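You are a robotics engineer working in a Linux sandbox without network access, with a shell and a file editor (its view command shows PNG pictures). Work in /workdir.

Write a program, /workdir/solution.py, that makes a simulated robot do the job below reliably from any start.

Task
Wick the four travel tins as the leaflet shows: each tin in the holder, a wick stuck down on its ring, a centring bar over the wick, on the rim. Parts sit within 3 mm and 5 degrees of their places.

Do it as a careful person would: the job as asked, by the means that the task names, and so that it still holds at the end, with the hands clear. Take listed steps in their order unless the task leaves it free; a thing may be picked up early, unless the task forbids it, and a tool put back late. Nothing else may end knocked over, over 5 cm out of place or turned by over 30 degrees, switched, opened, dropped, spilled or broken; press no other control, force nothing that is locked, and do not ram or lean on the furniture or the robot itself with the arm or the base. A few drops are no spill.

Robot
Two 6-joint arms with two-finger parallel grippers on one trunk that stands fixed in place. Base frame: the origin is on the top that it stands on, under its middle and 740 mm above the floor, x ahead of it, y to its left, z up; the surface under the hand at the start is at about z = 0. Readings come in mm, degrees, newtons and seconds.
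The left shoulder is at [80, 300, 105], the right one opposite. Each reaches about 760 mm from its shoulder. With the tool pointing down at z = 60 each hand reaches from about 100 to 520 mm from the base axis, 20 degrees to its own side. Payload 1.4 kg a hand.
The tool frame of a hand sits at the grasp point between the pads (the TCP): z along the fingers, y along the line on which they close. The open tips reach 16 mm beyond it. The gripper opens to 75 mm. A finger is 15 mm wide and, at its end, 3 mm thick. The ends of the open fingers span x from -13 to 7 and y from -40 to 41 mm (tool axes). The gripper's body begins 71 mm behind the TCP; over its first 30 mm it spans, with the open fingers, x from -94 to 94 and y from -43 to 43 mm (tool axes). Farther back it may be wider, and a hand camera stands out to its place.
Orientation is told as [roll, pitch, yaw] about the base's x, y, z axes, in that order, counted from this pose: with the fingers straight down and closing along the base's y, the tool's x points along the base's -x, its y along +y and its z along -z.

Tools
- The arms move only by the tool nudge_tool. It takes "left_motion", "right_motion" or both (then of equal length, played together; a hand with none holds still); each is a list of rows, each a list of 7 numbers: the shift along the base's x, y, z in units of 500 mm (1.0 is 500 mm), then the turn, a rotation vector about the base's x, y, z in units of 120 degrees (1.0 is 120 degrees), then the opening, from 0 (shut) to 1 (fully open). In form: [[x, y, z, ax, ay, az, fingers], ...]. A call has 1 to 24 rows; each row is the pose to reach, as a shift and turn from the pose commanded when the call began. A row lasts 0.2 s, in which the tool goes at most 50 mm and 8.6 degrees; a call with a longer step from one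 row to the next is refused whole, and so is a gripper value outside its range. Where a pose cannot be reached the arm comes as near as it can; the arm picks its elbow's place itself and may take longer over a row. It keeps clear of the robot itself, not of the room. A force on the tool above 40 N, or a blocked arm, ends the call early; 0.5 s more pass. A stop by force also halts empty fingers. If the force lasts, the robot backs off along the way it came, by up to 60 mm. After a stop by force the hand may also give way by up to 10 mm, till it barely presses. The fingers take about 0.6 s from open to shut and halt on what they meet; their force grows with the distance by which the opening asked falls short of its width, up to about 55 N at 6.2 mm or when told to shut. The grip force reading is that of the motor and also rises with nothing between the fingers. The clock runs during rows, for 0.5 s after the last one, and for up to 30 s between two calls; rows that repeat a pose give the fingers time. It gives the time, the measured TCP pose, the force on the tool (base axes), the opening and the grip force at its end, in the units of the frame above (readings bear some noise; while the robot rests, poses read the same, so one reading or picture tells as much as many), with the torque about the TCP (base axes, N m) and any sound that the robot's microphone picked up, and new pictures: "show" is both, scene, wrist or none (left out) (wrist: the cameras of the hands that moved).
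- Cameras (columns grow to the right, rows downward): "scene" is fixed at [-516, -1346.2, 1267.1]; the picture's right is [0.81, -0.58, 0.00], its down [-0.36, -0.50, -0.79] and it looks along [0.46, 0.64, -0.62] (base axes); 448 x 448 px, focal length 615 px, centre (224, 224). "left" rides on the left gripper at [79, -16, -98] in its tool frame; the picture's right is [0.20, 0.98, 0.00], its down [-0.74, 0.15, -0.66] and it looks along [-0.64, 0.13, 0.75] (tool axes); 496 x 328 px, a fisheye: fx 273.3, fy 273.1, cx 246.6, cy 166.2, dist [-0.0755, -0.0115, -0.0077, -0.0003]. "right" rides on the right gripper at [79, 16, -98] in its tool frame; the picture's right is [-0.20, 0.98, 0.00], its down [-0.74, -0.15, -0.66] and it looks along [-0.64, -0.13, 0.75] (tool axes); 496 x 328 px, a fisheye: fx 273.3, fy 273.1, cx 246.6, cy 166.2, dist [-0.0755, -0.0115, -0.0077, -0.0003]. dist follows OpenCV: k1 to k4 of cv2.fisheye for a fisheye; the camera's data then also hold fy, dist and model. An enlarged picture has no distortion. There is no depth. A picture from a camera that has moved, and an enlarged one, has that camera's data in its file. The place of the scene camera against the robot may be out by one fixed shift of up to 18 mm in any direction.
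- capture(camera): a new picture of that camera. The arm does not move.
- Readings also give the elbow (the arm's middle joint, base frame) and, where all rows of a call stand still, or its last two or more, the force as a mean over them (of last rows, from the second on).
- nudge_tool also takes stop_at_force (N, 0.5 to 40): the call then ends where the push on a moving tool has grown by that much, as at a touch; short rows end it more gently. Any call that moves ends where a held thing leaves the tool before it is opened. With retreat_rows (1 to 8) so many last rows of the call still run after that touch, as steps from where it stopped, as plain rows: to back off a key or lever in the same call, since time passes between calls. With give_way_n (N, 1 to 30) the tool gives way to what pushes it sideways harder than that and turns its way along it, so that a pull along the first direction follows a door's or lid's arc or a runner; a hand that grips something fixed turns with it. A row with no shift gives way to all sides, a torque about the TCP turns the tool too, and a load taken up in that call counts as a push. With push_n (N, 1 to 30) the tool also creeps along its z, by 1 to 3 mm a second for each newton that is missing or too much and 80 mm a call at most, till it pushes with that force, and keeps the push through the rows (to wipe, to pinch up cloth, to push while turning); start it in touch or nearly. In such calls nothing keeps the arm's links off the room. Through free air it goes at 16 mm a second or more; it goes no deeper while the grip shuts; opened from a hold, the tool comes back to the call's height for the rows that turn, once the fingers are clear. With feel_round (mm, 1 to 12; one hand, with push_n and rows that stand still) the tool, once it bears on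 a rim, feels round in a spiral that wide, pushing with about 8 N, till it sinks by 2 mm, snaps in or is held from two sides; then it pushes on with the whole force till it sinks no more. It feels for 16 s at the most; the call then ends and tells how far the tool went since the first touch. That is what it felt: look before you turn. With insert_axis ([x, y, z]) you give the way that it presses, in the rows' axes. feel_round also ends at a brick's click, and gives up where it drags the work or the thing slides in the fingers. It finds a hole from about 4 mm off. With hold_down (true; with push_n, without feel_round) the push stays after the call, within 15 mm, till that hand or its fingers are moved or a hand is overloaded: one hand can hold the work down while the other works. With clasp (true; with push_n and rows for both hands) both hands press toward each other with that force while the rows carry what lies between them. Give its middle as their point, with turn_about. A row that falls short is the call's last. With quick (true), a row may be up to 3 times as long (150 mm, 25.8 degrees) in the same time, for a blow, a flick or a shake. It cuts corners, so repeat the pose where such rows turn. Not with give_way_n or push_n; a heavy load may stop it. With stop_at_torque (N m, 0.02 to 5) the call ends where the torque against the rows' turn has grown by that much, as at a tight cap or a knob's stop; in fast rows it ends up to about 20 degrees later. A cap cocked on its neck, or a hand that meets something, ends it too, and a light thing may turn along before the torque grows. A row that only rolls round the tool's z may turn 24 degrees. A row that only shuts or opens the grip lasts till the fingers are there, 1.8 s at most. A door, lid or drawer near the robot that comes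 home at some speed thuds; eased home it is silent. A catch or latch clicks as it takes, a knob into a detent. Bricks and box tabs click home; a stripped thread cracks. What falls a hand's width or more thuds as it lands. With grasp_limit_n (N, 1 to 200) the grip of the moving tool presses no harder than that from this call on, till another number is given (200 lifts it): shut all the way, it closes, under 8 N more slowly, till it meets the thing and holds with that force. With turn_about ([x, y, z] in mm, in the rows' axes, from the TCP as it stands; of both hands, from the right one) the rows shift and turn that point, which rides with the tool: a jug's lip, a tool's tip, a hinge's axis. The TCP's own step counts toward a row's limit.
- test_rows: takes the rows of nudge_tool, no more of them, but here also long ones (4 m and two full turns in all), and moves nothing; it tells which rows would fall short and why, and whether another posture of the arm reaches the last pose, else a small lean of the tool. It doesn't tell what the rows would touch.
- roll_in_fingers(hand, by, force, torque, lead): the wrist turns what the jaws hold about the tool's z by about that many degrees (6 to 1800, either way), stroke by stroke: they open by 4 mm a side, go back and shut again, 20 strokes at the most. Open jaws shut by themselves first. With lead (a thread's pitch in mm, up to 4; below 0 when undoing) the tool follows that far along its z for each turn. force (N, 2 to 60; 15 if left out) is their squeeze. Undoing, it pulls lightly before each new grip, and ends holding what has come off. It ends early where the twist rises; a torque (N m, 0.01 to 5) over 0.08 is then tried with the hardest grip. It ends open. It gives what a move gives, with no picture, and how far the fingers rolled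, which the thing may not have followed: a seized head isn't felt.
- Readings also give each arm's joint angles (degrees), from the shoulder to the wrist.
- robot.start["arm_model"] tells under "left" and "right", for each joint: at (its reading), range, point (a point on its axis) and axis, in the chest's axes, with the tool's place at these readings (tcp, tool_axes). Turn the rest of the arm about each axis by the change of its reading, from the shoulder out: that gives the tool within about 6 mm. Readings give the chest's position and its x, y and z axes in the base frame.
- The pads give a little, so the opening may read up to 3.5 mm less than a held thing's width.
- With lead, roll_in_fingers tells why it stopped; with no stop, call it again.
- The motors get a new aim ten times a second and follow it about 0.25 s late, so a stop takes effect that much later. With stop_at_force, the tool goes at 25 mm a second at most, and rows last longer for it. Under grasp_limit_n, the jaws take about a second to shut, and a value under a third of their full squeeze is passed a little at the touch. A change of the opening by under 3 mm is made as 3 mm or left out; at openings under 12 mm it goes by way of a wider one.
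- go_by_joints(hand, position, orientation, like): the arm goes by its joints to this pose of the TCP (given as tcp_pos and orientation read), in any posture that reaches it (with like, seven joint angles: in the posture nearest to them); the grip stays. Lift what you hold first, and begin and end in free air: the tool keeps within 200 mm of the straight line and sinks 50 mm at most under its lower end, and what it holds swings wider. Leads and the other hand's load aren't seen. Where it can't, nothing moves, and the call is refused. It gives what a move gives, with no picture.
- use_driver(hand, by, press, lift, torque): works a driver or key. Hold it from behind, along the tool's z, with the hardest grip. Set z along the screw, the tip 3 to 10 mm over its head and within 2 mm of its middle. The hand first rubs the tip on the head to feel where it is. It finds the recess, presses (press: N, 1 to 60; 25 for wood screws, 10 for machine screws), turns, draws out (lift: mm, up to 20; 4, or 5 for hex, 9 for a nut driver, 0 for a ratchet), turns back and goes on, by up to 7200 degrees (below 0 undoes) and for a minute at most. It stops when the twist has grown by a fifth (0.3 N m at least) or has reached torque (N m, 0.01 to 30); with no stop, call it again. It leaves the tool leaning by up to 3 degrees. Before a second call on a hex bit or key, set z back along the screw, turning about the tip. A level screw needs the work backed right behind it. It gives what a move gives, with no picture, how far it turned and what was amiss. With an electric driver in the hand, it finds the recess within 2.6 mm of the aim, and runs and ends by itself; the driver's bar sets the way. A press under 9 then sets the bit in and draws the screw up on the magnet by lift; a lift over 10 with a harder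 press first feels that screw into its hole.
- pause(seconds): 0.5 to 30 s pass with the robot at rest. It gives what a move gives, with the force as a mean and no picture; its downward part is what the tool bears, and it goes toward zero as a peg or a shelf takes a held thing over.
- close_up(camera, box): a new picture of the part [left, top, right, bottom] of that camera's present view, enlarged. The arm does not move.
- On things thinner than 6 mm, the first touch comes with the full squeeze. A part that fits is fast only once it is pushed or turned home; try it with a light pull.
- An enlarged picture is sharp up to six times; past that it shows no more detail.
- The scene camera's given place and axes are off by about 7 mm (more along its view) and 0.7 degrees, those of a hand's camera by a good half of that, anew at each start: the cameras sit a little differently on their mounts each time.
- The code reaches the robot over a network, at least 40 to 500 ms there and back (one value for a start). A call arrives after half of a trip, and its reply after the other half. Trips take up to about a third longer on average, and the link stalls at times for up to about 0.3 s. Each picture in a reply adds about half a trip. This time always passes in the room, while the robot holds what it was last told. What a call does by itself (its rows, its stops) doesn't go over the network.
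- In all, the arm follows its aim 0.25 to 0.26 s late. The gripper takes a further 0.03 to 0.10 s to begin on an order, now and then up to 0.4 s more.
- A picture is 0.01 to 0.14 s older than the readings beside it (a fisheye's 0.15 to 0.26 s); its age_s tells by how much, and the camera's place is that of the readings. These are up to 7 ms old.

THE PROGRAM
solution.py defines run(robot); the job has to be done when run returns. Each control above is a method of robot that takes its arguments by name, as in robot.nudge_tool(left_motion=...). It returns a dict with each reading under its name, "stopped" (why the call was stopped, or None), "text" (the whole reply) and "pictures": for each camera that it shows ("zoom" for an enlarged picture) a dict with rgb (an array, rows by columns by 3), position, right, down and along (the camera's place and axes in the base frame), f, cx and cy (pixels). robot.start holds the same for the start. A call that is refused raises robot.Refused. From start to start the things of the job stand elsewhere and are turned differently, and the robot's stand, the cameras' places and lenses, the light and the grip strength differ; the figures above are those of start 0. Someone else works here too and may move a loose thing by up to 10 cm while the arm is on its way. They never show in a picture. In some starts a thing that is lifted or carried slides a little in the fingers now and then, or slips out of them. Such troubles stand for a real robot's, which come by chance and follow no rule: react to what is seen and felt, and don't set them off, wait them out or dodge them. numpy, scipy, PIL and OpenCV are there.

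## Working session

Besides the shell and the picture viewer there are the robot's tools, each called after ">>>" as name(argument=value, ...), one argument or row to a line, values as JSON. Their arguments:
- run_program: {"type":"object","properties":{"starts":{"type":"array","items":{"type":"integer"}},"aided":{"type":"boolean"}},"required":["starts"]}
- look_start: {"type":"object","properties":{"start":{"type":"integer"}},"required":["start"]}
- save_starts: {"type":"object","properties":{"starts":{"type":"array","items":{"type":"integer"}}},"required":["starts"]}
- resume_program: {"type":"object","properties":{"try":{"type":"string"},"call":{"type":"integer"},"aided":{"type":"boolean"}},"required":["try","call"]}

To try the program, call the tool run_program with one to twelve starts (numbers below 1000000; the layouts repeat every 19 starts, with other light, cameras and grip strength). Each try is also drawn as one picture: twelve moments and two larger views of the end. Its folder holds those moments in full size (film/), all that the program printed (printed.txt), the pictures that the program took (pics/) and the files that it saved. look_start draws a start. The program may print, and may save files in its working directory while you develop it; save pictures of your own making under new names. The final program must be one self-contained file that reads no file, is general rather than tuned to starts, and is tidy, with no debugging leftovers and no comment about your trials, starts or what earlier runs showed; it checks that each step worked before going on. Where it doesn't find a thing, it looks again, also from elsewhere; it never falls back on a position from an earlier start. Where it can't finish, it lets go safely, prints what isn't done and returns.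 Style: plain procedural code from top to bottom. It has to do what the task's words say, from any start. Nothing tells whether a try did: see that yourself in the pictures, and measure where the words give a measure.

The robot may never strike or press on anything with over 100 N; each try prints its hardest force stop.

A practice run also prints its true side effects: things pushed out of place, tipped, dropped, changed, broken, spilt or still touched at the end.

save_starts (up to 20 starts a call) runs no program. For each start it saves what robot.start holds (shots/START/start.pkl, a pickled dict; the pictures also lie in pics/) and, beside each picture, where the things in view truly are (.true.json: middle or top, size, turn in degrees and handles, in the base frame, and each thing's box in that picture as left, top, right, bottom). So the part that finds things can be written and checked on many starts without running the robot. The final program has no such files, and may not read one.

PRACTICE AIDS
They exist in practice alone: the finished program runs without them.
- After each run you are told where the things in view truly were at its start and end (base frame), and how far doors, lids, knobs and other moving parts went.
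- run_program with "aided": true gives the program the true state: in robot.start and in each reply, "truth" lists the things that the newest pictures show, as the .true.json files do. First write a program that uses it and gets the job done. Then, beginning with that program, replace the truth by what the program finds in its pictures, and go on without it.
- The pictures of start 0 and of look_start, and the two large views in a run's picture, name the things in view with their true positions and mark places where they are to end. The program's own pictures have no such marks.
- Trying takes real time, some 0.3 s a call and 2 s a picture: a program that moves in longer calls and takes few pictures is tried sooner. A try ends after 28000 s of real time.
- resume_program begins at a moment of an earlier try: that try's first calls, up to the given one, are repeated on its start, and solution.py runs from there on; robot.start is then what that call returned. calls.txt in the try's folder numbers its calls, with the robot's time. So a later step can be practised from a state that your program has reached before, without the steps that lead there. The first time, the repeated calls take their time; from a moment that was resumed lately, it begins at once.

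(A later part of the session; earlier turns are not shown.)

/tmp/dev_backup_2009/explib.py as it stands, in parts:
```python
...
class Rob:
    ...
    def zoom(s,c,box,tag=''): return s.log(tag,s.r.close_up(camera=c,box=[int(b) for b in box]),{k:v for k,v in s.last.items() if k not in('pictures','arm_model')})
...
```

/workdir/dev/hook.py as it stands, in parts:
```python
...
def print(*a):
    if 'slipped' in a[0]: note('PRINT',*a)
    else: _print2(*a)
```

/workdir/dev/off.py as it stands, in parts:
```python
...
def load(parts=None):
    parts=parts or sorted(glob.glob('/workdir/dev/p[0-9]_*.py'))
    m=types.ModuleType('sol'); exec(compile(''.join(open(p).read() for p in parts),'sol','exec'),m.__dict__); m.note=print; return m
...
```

>>> run_program(
  starts=[150,151,152,153,154,155,156,157,158,159],
)

```text
start 150: the program ran to its end; ended at 575 s after 378 calls; force stops 0; side effects: none; picture: runs/027_start150/film.png
truly, at the start (base frame, mm): travel tin middle [293.0, 99.0, 19.0], turned -134.0 degrees; tabbed wick middle [438.0, -40.0, 51.0], turned 94.0 degrees; centring bar middle [377.0, -505.0, 11.0], turned 102.0 degrees; travel tin middle [211.0, 222.0, 19.0], turned 94.0 degrees; tabbed wick middle [441.0, -88.0, 51.0], turned 94.0 degrees; centring bar middle [442.0, -580.0, 11.0], turned 80.0 degrees; travel tin middle [185.0, -76.0, 19.0], turned 68.0 degrees; tabbed wick middle [445.0, -136.0, 51.0], turned 94.0 degrees; centring bar middle [612.0, -412.0, 11.0], turned 135.0 degrees; travel tin middle [409.0, 134.0, 19.0], turned 12.0 degrees; tabbed wick middle [449.0, -184.0, 51.0], turned 94.0 degrees; centring bar middle [383.0, -378.0, 11.0], turned 48.0 degrees; wick plate middle [438.0, -113.0,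 3.0], turned -86.0 degrees; wick spool middle [630.0, 325.0, 40.0], turned 90.0 degrees; leaflet middle [602.0, -147.0, 133.0], turned -91.0 degrees; lid carton middle [630.0, -655.0, 40.0], turned -97.0 degrees
truly, at the end (base frame, mm): travel tin middle [319.0, -310.0, 25.0], turned 122.0 degrees; tabbed wick middle [320.0, -39.0, 55.0], turned 78.0 degrees; centring bar middle [321.0, -130.0, 48.0], turned 180.0 degrees; travel tin middle [320.0, -39.0, 25.0], turned 35.0 degrees; tabbed wick middle [321.0, -130.0, 55.0], turned 61.0 degrees; centring bar middle [320.0, -221.0, 48.0], turned -180.0 degrees; travel tin middle [320.0, -220.0, 25.0], turned 24.0 degrees; tabbed wick middle [320.0, -220.0, 55.0], turned 48.0 degrees; centring bar middle [321.0, -39.0, 48.0], turned -177.0 degrees; travel tin middle [321.0, -130.0, 25.0], turned 0.0 degrees; tabbed wick middle [318.0, -309.0, 55.0], turned 19.0 degrees; centring bar middle [319.0, -309.0, 48.0], turned 0.0 degrees; mould tube middle [340.0, 810.0, 45.0], turned 90.0 degrees
Trying again: the tin is not where it was.
All four tins are wicked.

start 151: the program ran to its end; ended at 571 s after 384 calls; force stops 0; side effects: none; picture: runs/027_start151/film.png
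truly, at the start (base frame, mm): travel tin middle [309.0, 90.0, 19.0], turned -68.0 degrees; tabbed wick middle [465.0, -205.0, 51.0], turned 80.0 degrees; centring bar middle [515.0, -545.0, 11.0], turned 66.0 degrees; travel tin middle [205.0, -92.0, 19.0], turned -24.0 degrees; tabbed wick middle [456.0, -253.0, 51.0], turned 80.0 degrees; centring bar middle [403.0, -567.0, 11.0], turned 139.0 degrees; travel tin middle [130.0, 64.0, 19.0], turned 84.0 degrees; tabbed wick middle [448.0, -300.0, 51.0], turned 80.0 degrees; centring bar middle [204.0, -187.0, 11.0], turned -124.0 degrees; travel tin middle [439.0, 89.0, 19.0], turned 119.0 degrees; tabbed wick middle [439.0, -347.0, 51.0], turned 80.0 degrees; wick plate middle [447.0, -275.0, 3.0], turned -100.0 degrees; leaflet middle [615.0, -177.0, 133.0], turned -89.0 degrees; wick spool middle [630.0, 325.0, 40.0], turned 90.0 degrees; lid carton middle [630.0, -655.0, 40.0], turned -97.0 degrees
truly, at the end (base frame, mm): travel tin middle [321.0, -310.0, 25.0], turned -128.0 degrees; tabbed wick middle [319.0, -131.0, 55.0], turned 32.0 degrees; centring bar middle [321.0, -41.0, 48.0], turned -180.0 degrees; travel tin middle [320.0, -130.0, 25.0], turned -53.0 degrees; tabbed wick middle [322.0, -40.0, 55.0], turned 79.0 degrees; centring bar middle [320.0, -221.0, 48.0], turned -180.0 degrees; travel tin middle [320.0, -220.0, 25.0], turned 39.0 degrees; tabbed wick middle [321.0, -310.0, 55.0], turned 141.0 degrees; centring bar middle [320.0, -131.0, 48.0], turned 180.0 degrees; travel tin middle [320.0, -40.0, 25.0], turned 89.0 degrees; tabbed wick middle [319.0, -220.0, 55.0], turned 168.0 degrees; centring bar middle [321.0, -309.0, 48.0], turned 0.0 degrees; wick plate middle [447.0, -275.0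, 3.0], turned -100.0 degrees
All four tins are wicked.

start 152: the program ran to its end; ended at 654 s after 409 calls; force stops 0; side effects: none; picture: runs/027_start152/film.png
truly, at the start (base frame, mm): travel tin middle [214.0, 223.0, 19.0], turned -63.0 degrees; tabbed wick middle [441.0, -93.0, 51.0], turned 92.0 degrees; centring bar middle [459.0, -623.0, 11.0], turned 170.0 degrees; travel tin middle [413.0, 194.0, 19.0], turned -127.0 degrees; tabbed wick middle [442.0, -141.0, 51.0], turned 92.0 degrees; centring bar middle [238.0, -425.0, 11.0], turned 106.0 degrees; travel tin middle [340.0, 74.0, 19.0], turned -80.0 degrees; tabbed wick middle [444.0, -189.0, 51.0], turned 92.0 degrees; centring bar middle [336.0, -545.0, 11.0], turned 11.0 degrees; travel tin middle [149.0, -71.0, 19.0], turned 65.0 degrees; tabbed wick middle [445.0, -237.0, 51.0], turned 92.0 degrees; centring bar middle [397.0, -415.0, 11.0], turned -85.0 degrees; wick plate middle [438.0, -166.0, 3.0], turned -88.0 degrees; leaflet middle [585.0, -175.0, 133.0], turned -90.0 degrees; wick spool middle [630.0, 325.0, 40.0], turned 90.0 degrees; lid carton middle [630.0, -655.0, 40.0], turned -97.0 degrees
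truly, at the end (base frame, mm): travel tin middle [320.0, -39.0, 25.0], turned -108.0 degrees; tabbed wick middle [320.0, -131.0, 55.0], turned 59.0 degrees; centring bar middle [320.0, -311.0, 48.0], turned -180.0 degrees; travel tin middle [320.0, -131.0, 25.0], turned -171.0 degrees; tabbed wick middle [320.0, -40.0, 55.0], turned 74.0 degrees; centring bar middle [320.0, -132.0, 48.0], turned 180.0 degrees; travel tin middle [321.0, -220.0, 25.0], turned -110.0 degrees; tabbed wick middle [320.0, -221.0, 55.0], turned 44.0 degrees; centring bar middle [322.0, -221.0, 48.0], turned 0.0 degrees; travel tin middle [320.0, -310.0, 25.0], turned 5.0 degrees; tabbed wick middle [320.0, -310.0, 55.0], turned 89.0 degrees; centring bar middle [320.0, -40.0, 48.0], turned 1.0 degrees
All four tins are wicked.

start 153: the program ran to its end; ended at 701 s after 458 calls; force stops 0; side effects: none; picture: runs/027_start153/film.png
truly, at the start (base frame, mm): travel tin middle [203.0, -156.0, 19.0], turned -9.0 degrees; tabbed wick middle [472.0, 15.0, 51.0], turned 82.0 degrees; centring bar middle [419.0, -464.0, 11.0], turned -137.0 degrees; travel tin middle [443.0, 111.0, 19.0], turned -106.0 degrees; tabbed wick middle [465.0, -32.0, 51.0], turned 82.0 degrees; centring bar middle [446.0, -230.0, 11.0], turned -168.0 degrees; travel tin middle [218.0, 61.0, 19.0], turned -129.0 degrees; tabbed wick middle [457.0, -80.0, 51.0], turned 82.0 degrees; centring bar middle [217.0, -370.0, 11.0], turned -27.0 degrees; travel tin middle [402.0, 245.0, 19.0], turned -31.0 degrees; tabbed wick middle [450.0, -127.0, 51.0], turned 82.0 degrees; centring bar middle [360.0, -341.0, 11.0], turned -31.0 degrees; wick plate middle [456.0, -55.0, 3.0], turned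 -98.0 degrees; wick spool middle [630.0, 425.0, 40.0], turned 90.0 degrees; leaflet middle [619.0, -75.0, 133.0], turned -90.0 degrees; lid carton middle [630.0, -555.0, 40.0], turned -97.0 degrees
truly, at the end (base frame, mm): travel tin middle [320.0, -210.0, 25.0], turned -41.0 degrees; tabbed wick middle [322.0, 59.0, 55.0], turned 62.0 degrees; centring bar middle [320.0, -120.0, 48.0], turned -179.0 degrees; travel tin middle [320.0, 59.0, 25.0], turned -108.0 degrees; tabbed wick middle [320.0, -29.0, 55.0], turned 76.0 degrees; centring bar middle [319.0, -209.0, 48.0], turned -180.0 degrees; travel tin middle [320.0, -120.0, 25.0], turned -131.0 degrees; tabbed wick middle [320.0, -209.0, 55.0], turned 47.0 degrees; centring bar middle [321.0, 60.0, 48.0], turned -179.0 degrees; travel tin middle [320.0, -29.0, 25.0], turned -79.0 degrees; tabbed wick middle [321.0, -120.0, 55.0], turned 61.0 degrees; centring bar middle [320.0, -30.0, 48.0], turned 0.0 degrees
Trying again: the bar is not where it was.
All four tins are wicked.

start 154: the program ran to its end; ended at 558 s after 396 calls; force stops 0; side effects: none; picture: runs/027_start154/film.png
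truly, at the start (base frame, mm): travel tin middle [142.0, -25.0, 19.0], turned 116.0 degrees; tabbed wick middle [461.0, -101.0, 51.0], turned 95.0 degrees; centring bar middle [439.0, -406.0, 11.0], turned 82.0 degrees; travel tin middle [443.0, 40.0, 19.0], turned -58.0 degrees; tabbed wick middle [466.0, -149.0, 51.0], turned 95.0 degrees; centring bar middle [458.0, -318.0, 11.0], turned -16.0 degrees; travel tin middle [362.0, 157.0, 19.0], turned -124.0 degrees; tabbed wick middle [470.0, -197.0, 51.0], turned 95.0 degrees; centring bar middle [415.0, -572.0, 11.0], turned -53.0 degrees; travel tin middle [534.0, 152.0, 19.0], turned 80.0 degrees; tabbed wick middle [474.0, -245.0, 51.0], turned 95.0 degrees; centring bar middle [156.0, -571.0, 11.0], turned 93.0 degrees; wick plate middle [463.0, -174.0, 3.0], turned -85.0 degrees; wick spool middle [630.0, 325.0, 40.0], turned 90.0 degrees; leaflet middle [619.0, -175.0, 133.0], turned -90.0 degrees; lid carton middle [630.0, -655.0, 40.0], turned -97.0 degrees
truly, at the end (base frame, mm): travel tin middle [320.0, -310.0, 25.0], turned 71.0 degrees; tabbed wick middle [320.0, -130.0, 55.0], turned 67.0 degrees; centring bar middle [320.0, -40.0, 48.0], turned -180.0 degrees; travel tin middle [320.0, -221.0, 25.0], turned -58.0 degrees; tabbed wick middle [319.0, -310.0, 55.0], turned 33.0 degrees; centring bar middle [318.0, -310.0, 48.0], turned 0.0 degrees; travel tin middle [321.0, -39.0, 25.0], turned -158.0 degrees; centring bar middle [321.0, -130.0, 48.0], turned 0.0 degrees; travel tin middle [320.0, -130.0, 25.0], turned 35.0 degrees; tabbed wick middle [320.0, -41.0, 55.0], turned 140.0 degrees; centring bar middle [320.0, -220.0, 48.0], turned -180.0 degrees
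All four tins are wicked.

start 155: the program ran to its end; ended at 481 s after 365 calls; force stops 0; side effects: none; picture: runs/027_start155/film.png
truly, at the start (base frame, mm): travel tin middle [349.0, 197.0, 19.0], turned -94.0 degrees; tabbed wick middle [471.0, -111.0, 51.0], turned 73.0 degrees; centring bar middle [454.0, -626.0, 11.0], turned -78.0 degrees; travel tin middle [126.0, -88.0, 19.0], turned -22.0 degrees; tabbed wick middle [457.0, -157.0, 51.0], turned 73.0 degrees; centring bar middle [465.0, -442.0, 11.0], turned 84.0 degrees; travel tin middle [327.0, 79.0, 19.0], turned -89.0 degrees; tabbed wick middle [443.0, -203.0, 51.0], turned 73.0 degrees; centring bar middle [225.0, -546.0, 11.0], turned -54.0 degrees; travel tin middle [243.0, 105.0, 19.0], turned 100.0 degrees; tabbed wick middle [428.0, -249.0, 51.0], turned 73.0 degrees; centring bar middle [310.0, -598.0, 11.0], turned 4.0 degrees; wick plate middle [445.0, -179.0, 3.0], turned -107.0 degrees; wick spool middle [630.0, 325.0, 40.0], turned 90.0 degrees; leaflet middle [619.0, -175.0, 133.0], turned -90.0 degrees; lid carton middle [630.0, -655.0, 40.0], turned -97.0 degrees
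truly, at the end (base frame, mm): travel tin middle [319.0, -39.0, 25.0], turned -139.0 degrees; tabbed wick middle [319.0, -220.0, 55.0], turned 13.0 degrees; centring bar middle [319.0, -309.0, 48.0], turned 0.0 degrees; travel tin middle [320.0, -221.0, 25.0], turned -7.0 degrees; tabbed wick middle [320.0, -40.0, 55.0], turned 73.0 degrees; centring bar middle [320.0, -220.0, 48.0], turned 180.0 degrees; travel tin middle [320.0, -130.0, 25.0], turned -60.0 degrees; tabbed wick middle [319.0, -309.0, 55.0], turned 28.0 degrees; centring bar middle [320.0, -40.0, 48.0], turned 0.0 degrees; travel tin middle [320.0, -310.0, 25.0], turned 26.0 degrees; tabbed wick middle [319.0, -130.0, 55.0], turned 58.0 degrees; centring bar middle [320.0, -130.0, 48.0], turned 0.0 degrees; mould tube middle [340.0, 810.0, 45.0], turned 90.0 degrees; mould tube middle [408.0, 845.0, 45.0], turned 90.0 degrees; mould tube middle [340.0, 880.0, 45.0], turned 90.0 degrees; wick plate middle [445.0, -178.0, 3.0], turned -107.0 degrees
All four tins are wicked.

start 156: the program ran to its end; ended at 627 s after 437 calls; force stops 0; side effects: none; picture: runs/027_start156/film.png
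truly, at the start (base frame, mm): travel tin middle [325.0, 254.0, 19.0], turned 13.0 degrees; tabbed wick middle [446.0, -116.0, 51.0], turned 93.0 degrees; centring bar middle [349.0, -421.0, 11.0], turned 179.0 degrees; travel tin middle [471.0, 48.0, 19.0], turned -101.0 degrees; tabbed wick middle [449.0, -164.0, 51.0], turned 93.0 degrees; centring bar middle [538.0, -472.0, 11.0], turned 14.0 degrees; travel tin middle [337.0, 78.0, 19.0], turned -131.0 degrees; tabbed wick middle [451.0, -212.0, 51.0], turned 93.0 degrees; centring bar middle [475.0, -449.0, 11.0], turned 93.0 degrees; travel tin middle [213.0, -37.0, 19.0], turned -79.0 degrees; tabbed wick middle [454.0, -260.0, 51.0], turned 93.0 degrees; centring bar middle [352.0, -519.0, 11.0], turned 15.0 degrees; wick plate middle [445.0, -188.0, 3.0], turned -87.0 degrees; leaflet middle [619.0, -175.0, 133.0], turned -90.0 degrees; wick spool middle [630.0, 325.0, 40.0], turned 90.0 degrees; lid carton middle [630.0, -655.0, 40.0], turned -97.0 degrees
truly, at the end (base frame, mm): travel tin middle [320.0, -40.0, 25.0], turned -30.0 degrees; tabbed wick middle [320.0, -129.0, 55.0], turned 63.0 degrees; centring bar middle [321.0, -128.0, 48.0], turned -180.0 degrees; travel tin middle [320.0, -129.0, 25.0], turned -139.0 degrees; tabbed wick middle [320.0, -220.0, 55.0], turned 48.0 degrees; centring bar middle [319.0, -310.0, 48.0], turned 0.0 degrees; travel tin middle [320.0, -221.0, 25.0], turned -144.0 degrees; tabbed wick middle [320.0, -41.0, 55.0], turned 75.0 degrees; centring bar middle [319.0, -41.0, 48.0], turned 180.0 degrees; travel tin middle [320.0, -311.0, 25.0], turned -137.0 degrees; tabbed wick middle [319.0, -310.0, 55.0], turned 98.0 degrees; centring bar middle [321.0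, -221.0, 48.0], turned 0.0 degrees
All four tins are wicked.

start 157: the program ran to its end; ended at 527 s after 384 calls; force stops 0; side effects: none; picture: runs/027_start157/film.png
truly, at the start (base frame, mm): travel tin middle [507.0, 197.0, 19.0], turned -133.0 degrees; tabbed wick middle [454.0, -31.0, 51.0], turned 99.0 degrees; centring bar middle [356.0, -536.0, 11.0], turned -172.0 degrees; travel tin middle [427.0, 106.0, 19.0], turned -81.0 degrees; tabbed wick middle [462.0, -79.0, 51.0], turned 99.0 degrees; centring bar middle [421.0, -677.0, 11.0], turned -102.0 degrees; travel tin middle [314.0, 166.0, 19.0], turned -156.0 degrees; tabbed wick middle [470.0, -126.0, 51.0], turned 99.0 degrees; centring bar middle [281.0, -639.0, 11.0], turned 112.0 degrees; travel tin middle [212.0, -8.0, 19.0], turned -19.0 degrees; tabbed wick middle [478.0, -173.0, 51.0], turned 99.0 degrees; centring bar middle [440.0, -403.0, 11.0], turned 126.0 degrees; wick plate middle [461.0, -103.0, 3.0], turned -81.0 degrees; wick spool middle [630.0, 325.0, 40.0], turned 90.0 degrees; leaflet middle [619.0, -175.0, 133.0], turned -90.0 degrees; lid carton middle [630.0, -655.0, 40.0], turned -97.0 degrees
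truly, at the end (base frame, mm): travel tin middle [320.0, -130.0, 25.0], turned 180.0 degrees; tabbed wick middle [320.0, -41.0, 55.0], turned 84.0 degrees; centring bar middle [321.0, -310.0, 48.0], turned 180.0 degrees; travel tin middle [319.0, -40.0, 25.0], turned -113.0 degrees; tabbed wick middle [321.0, -130.0, 55.0], turned 91.0 degrees; centring bar middle [320.0, -42.0, 48.0], turned 0.0 degrees; travel tin middle [320.0, -221.0, 25.0], turned -172.0 degrees; tabbed wick middle [321.0, -311.0, 55.0], turned 55.0 degrees; centring bar middle [322.0, -131.0, 48.0], turned 180.0 degrees; travel tin middle [321.0, -310.0, 25.0], turned -80.0 degrees; tabbed wick middle [321.0, -221.0, 55.0], turned 121.0 degrees; centring bar middle [320.0, -220.0, 48.0], turned -180.0 degrees
All four tins are wicked.

start 158: the program ran to its end; ended at 508 s after 366 calls; force stops 0; side effects: none; picture: runs/027_start158/film.png
truly, at the start (base frame, mm): travel tin middle [336.0, 178.0, 19.0], turned -39.0 degrees; tabbed wick middle [470.0, -112.0, 51.0], turned 83.0 degrees; centring bar middle [352.0, -635.0, 11.0], turned 111.0 degrees; travel tin middle [557.0, 160.0, 19.0], turned 62.0 degrees; tabbed wick middle [464.0, -160.0, 51.0], turned 83.0 degrees; centring bar middle [251.0, -643.0, 11.0], turned -173.0 degrees; travel tin middle [452.0, 1.0, 19.0], turned -73.0 degrees; tabbed wick middle [459.0, -208.0, 51.0], turned 83.0 degrees; centring bar middle [337.0, -465.0, 11.0], turned 140.0 degrees; travel tin middle [204.0, -19.0, 19.0], turned 85.0 degrees; tabbed wick middle [453.0, -255.0, 51.0], turned 83.0 degrees; centring bar middle [508.0, -525.0, 11.0], turned 12.0 degrees; wick plate middle [457.0, -183.0, 3.0],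 turned -97.0 degrees; wick spool middle [630.0, 325.0, 40.0], turned 90.0 degrees; leaflet middle [619.0, -175.0, 133.0], turned -90.0 degrees; lid carton middle [630.0, -655.0, 40.0], turned -97.0 degrees
truly, at the end (base frame, mm): travel tin middle [321.0, -40.0, 25.0], turned -55.0 degrees; tabbed wick middle [320.0, -129.0, 55.0], turned 52.0 degrees; centring bar middle [320.0, -221.0, 48.0], turned 180.0 degrees; travel tin middle [320.0, -129.0, 25.0], turned 16.0 degrees; tabbed wick middle [319.0, -40.0, 55.0], turned 81.0 degrees; centring bar middle [321.0, -130.0, 48.0], turned -180.0 degrees; travel tin middle [320.0, -310.0, 25.0], turned -165.0 degrees; tabbed wick middle [320.0, -310.0, 55.0], turned 35.0 degrees; centring bar middle [320.0, -41.0, 48.0], turned -180.0 degrees; travel tin middle [320.0, -221.0, 25.0], turned 38.0 degrees; tabbed wick middle [321.0, -221.0, 55.0], turned 49.0 degrees; centring bar middle [320.0, -311.0, 48.0], turned 0.0 degrees
All four tins are wicked.

start 159: the program ran to its end; ended at 572 s after 366 calls; force stops 0; side effects: none; picture: runs/027_start159/film.png
truly, at the start (base frame, mm): travel tin middle [197.0, -82.0, 19.0], turned 67.0 degrees; tabbed wick middle [469.0, -95.0, 51.0], turned 89.0 degrees; centring bar middle [487.0, -450.0, 11.0], turned 77.0 degrees; travel tin middle [407.0, 151.0, 19.0], turned 50.0 degrees; tabbed wick middle [468.0, -143.0, 51.0], turned 89.0 degrees; centring bar middle [351.0, -430.0, 11.0], turned 173.0 degrees; travel tin middle [415.0, 50.0, 19.0], turned 6.0 degrees; tabbed wick middle [467.0, -191.0, 51.0], turned 89.0 degrees; centring bar middle [405.0, -531.0, 11.0], turned -165.0 degrees; travel tin middle [410.0, 261.0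, 19.0], turned 39.0 degrees; tabbed wick middle [466.0, -239.0, 51.0], turned 89.0 degrees; centring bar middle [171.0, -208.0, 11.0], turned -42.0 degrees; wick plate middle [463.0, -167.0, 3.0], turned -91.0 degrees; leaflet middle [619.0, -175.0, 133.0], turned -90.0 degrees; wick spool middle [630.0, 325.0, 40.0], turned 90.0 degrees; lid carton middle [630.0, -655.0, 40.0], turned -97.0 degrees
truly, at the end (base frame, mm): travel tin middle [319.0, -310.0, 25.0], turned 7.0 degrees; tabbed wick middle [319.0, -40.0, 55.0], turned 63.0 degrees; centring bar middle [320.0, -39.0, 48.0], turned 180.0 degrees; travel tin middle [321.0, -130.0, 25.0], turned 20.0 degrees; tabbed wick middle [319.0, -220.0, 55.0], turned 42.0 degrees; centring bar middle [319.0, -221.0, 48.0], turned -180.0 degrees; travel tin middle [320.0, -220.0, 25.0], turned 6.0 degrees; tabbed wick middle [319.0, -310.0, 55.0], turned 27.0 degrees; centring bar middle [320.0, -310.0, 48.0], turned -180.0 degrees; travel tin middle [321.0, -40.0, 25.0], turned -5.0 degrees; tabbed wick middle [321.0, -129.0, 55.0], turned 120.0 degrees; centring bar middle [321.0, -130.0, 48.0], turned 0.0 degrees
Not done: the wick in pocket 4 may be off its place.
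```

View /workdir/runs/027_start154/film.png

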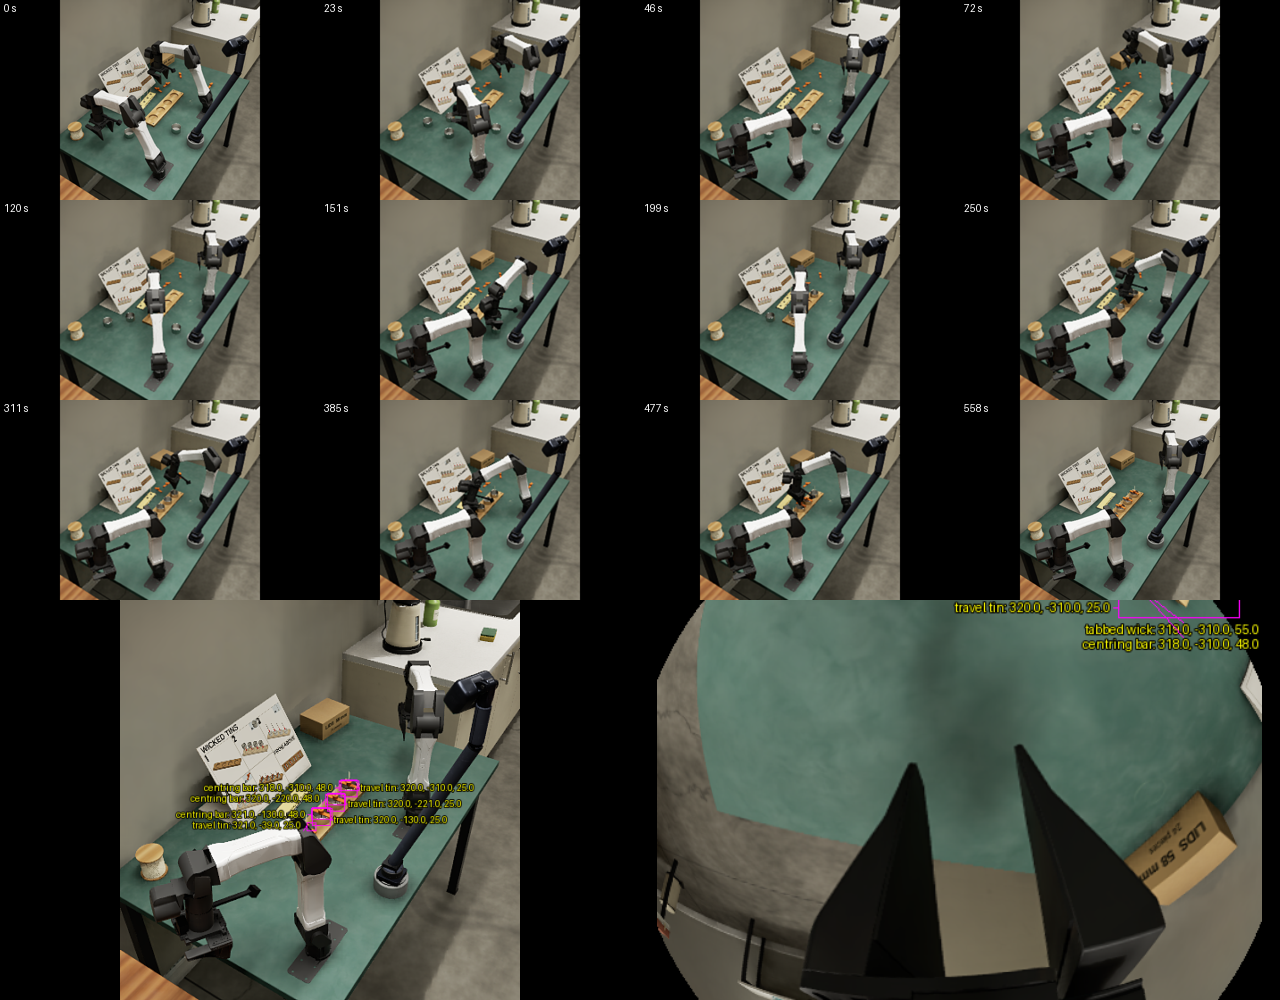

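```bash
cd /workdir/runs; ls 027_start154 027_start154/film; ls 027_start154/pics | tail -8; ls 027_start159/pics | wc -l; cat 027_start159/printed.txt; cd /workdir/dev; mkdir -p v7; cp p*.py ../solution.py v7/
```

```text
027_start154:
calls.txt
film
film.png
pics
printed.txt
solution.py

027_start154/film:
00_0s.png
01_23s.png
02_46s.png
03_72s.png
04_120s.png
05_151s.png
06_199s.png
07_250s.png
08_311s.png
09_385s.png
10_477s.png
11_558s.png
420_zoom.json
420_zoom.png
427_zoom.json
427_zoom.png
429_zoom.json
429_zoom.png
437_zoom.json
437_zoom.png
206
Not done: the wick in pocket 4 may be off its place.
```

```bash
cd /workdir/runs; python3 - <<'E'
import glob,json,cv2,numpy as np
for run,n in (('027_start154',24),('027_start159',12)):
    fs=sorted(glob.glob(run+'/pics/*.png'))[-n:]
    ims=[]
    for f in fs:
        im=cv2.imread(f); j=json.load(open(f[:-3]+'json'))
        im=cv2.resize(im,(260,260)); 
        p=np.array(j['position']); a=np.array(j['along']); g=p+a*(48-p[2])/a[2]
        cv2.putText(im,f.split('/')[-1][:3]+' %d,%d'%(g[0],g[1]),(4,16),0,0.5,(0,255,255),1); ims.append(im)
    cv2.imwrite('/workdir/dev/chk_'+run+'.png',np.vstack([np.hstack(ims[i:i+6]) for i in range(0,n,6)]))
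E
```

```text
(no output)
```

View /workdir/dev/chk_027_start154.png

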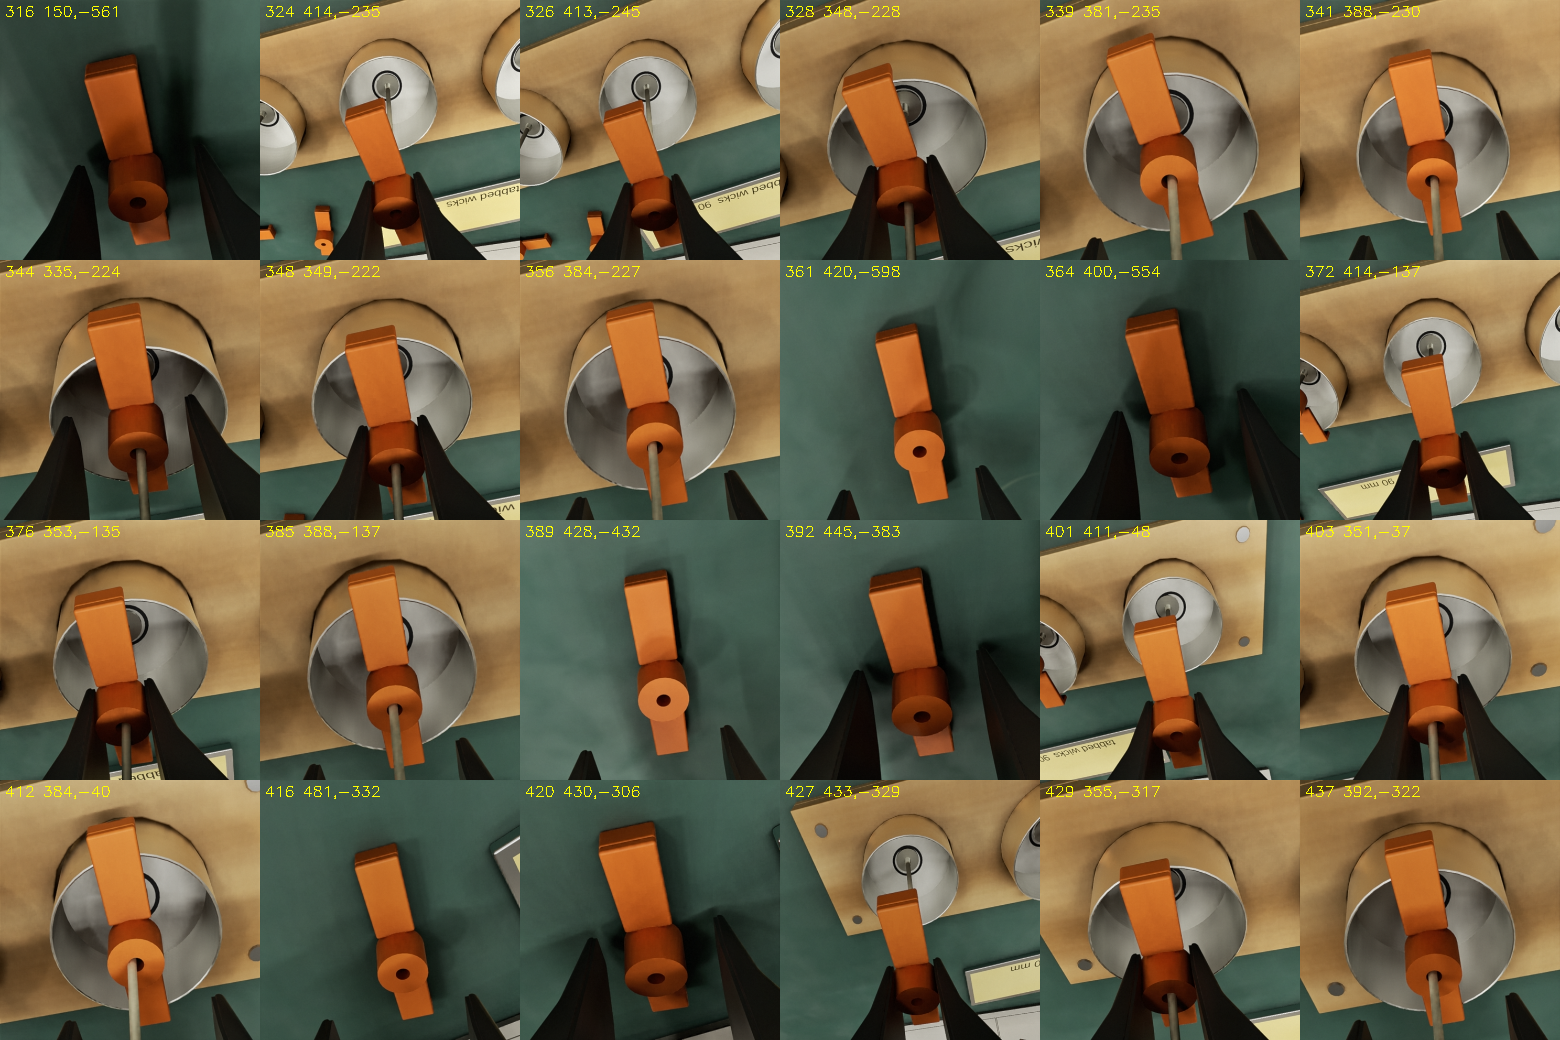

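```bash
cd /workdir/runs; python3 - <<'E'
import glob,json,cv2,numpy as np
run='027_start159'
fs=sorted(glob.glob(run+'/pics/*zoom.png'))
ims=[]
for f in fs:
    j=json.load(open(f[:-3]+'json'))
    p=np.array(j['position']); a=np.array(j['along']); g=p+a*(40-p[2])/a[2]
    ims.append((f,g))
sel=[(f,g) for f,g in ims if 280<g[0]<440 and (abs(g[1]+40)<35 or abs(g[1]+310)<35)]
sel=sel[-24:]
out=[]
for f,g in sel:
    im=cv2.resize(cv2.imread(f),(260,260)); cv2.putText(im,f.split('/')[-1][:3]+' %d,%d'%(g[0],g[1]),(4,16),0,0.5,(0,255,255),1); out.append(im)
while len(out)%6: out.append(out[0]*0)
cv2.imwrite('/workdir/dev/chk159.png',np.vstack([np.hstack(out[i:i+6]) for i in range(0,len(out),6)]))
E
```

```text
(no output)
```

View /workdir/dev/chk159.png

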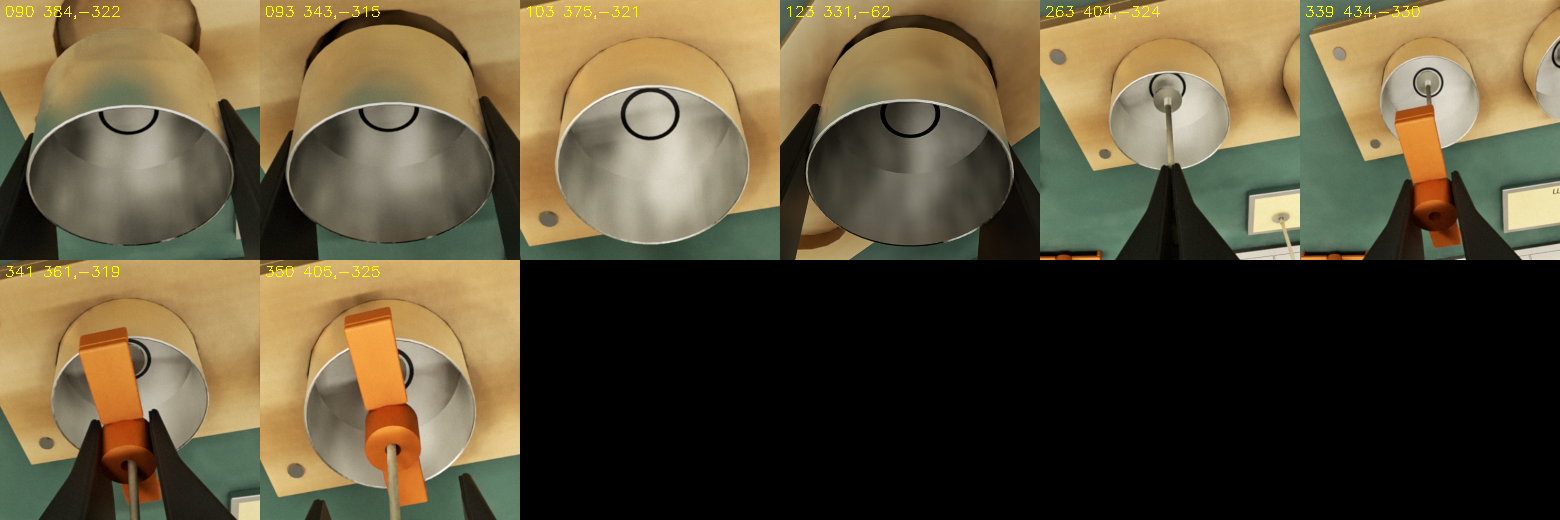

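```bash
cd /workdir/runs; python3 - <<'E'
import glob,json,cv2,numpy as np
run='027_start159'
fs=[f for f in sorted(glob.glob(run+'/pics/*zoom.png')) if int(f.split('/')[-1][:3])>185]
out=[]
for f in fs:
    j=json.load(open(f[:-3]+'json'))
    p=np.array(j['position']); a=np.array(j['along']); g=p+a*(40-p[2])/a[2]
    im=cv2.resize(cv2.imread(f),(200,200)); cv2.putText(im,f.split('/')[-1][:3]+' %d,%d'%(g[0],g[1]),(4,16),0,0.5,(0,255,255),1); out.append(im)
while len(out)%8: out.append(out[0]*0)
print(len(out))
cv2.imwrite('/workdir/dev/chk159.png',np.vstack([np.hstack(out[i:i+8]) for i in range(0,len(out),8)]))
E
```

```text
48
```

View /workdir/dev/chk159.png

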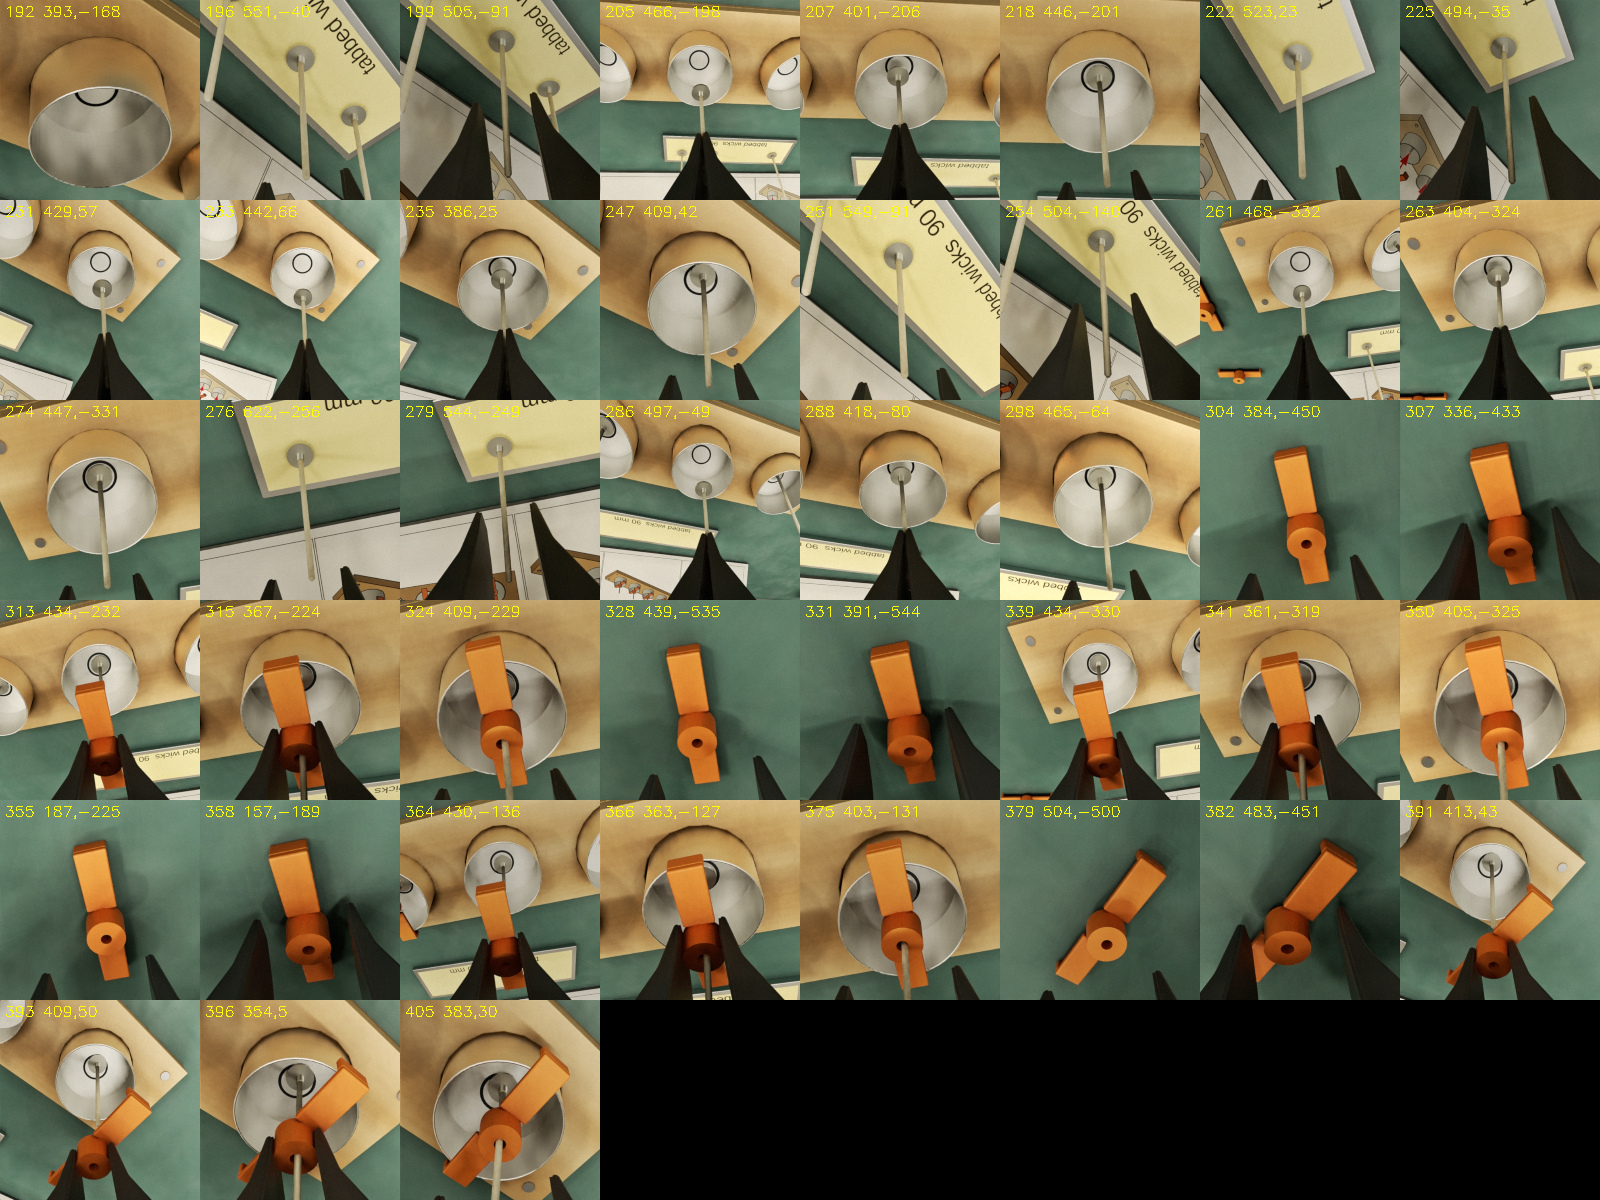

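```bash
cd /workdir/runs; python3 - <<'E'
import glob,json,cv2,numpy as np
run='027_start159'
out=[]
for n,c in (('233',(.51,.38)),('235',(.51,.37)),('247',(.5,.39)),('391',(.45,.32)),('393',(.48,.33)),('405',(.49,.45))):
    im=cv2.imread(f'{run}/pics/{n}_zoom.png'); h,w=im.shape[:2]; x,y=int(c[0]*w),int(c[1]*h); r=int(w*.17)
    im=cv2.resize(im[y-r:y+r,x-r:x+r],(480,480),interpolation=cv2.INTER_CUBIC); cv2.putText(im,n,(4,20),0,0.7,(0,255,255),1); out.append(im)
cv2.imwrite('/workdir/dev/chk159.png',np.vstack([np.hstack(out[i:i+3]) for i in (0,3)]))
E
sed -n '205,232p' 027_start159/calls.txt | cut -c1-220
```

```text
205 331.8 s nudge_tool
206 332.8 s nudge_tool
207 333.8 s nudge_tool
208 334.8 s nudge_tool
209 335.9 s nudge_tool
210 337.0 s nudge_tool
211 338.4 s nudge_tool
212 340.0 s nudge_tool
213 341.2 s nudge_tool
214 341.5 s close_up
215 344.6 s nudge_tool
216 346.6 s nudge_tool
217 347.9 s nudge_tool
218 348.2 s close_up
219 349.9 s nudge_tool
220 352.4 s nudge_tool
221 352.7 s close_up
222 354.4 s nudge_tool
223 357.1 s nudge_tool
224 358.6 s nudge_tool
225 360.6 s nudge_tool
226 363.2 s nudge_tool
227 363.5 s close_up
228 366.7 s nudge_tool
229 367.0 s close_up
230 368.5 s nudge_tool
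231 369.5 s nudge_tool
232 370.5 s nudge_tool
```

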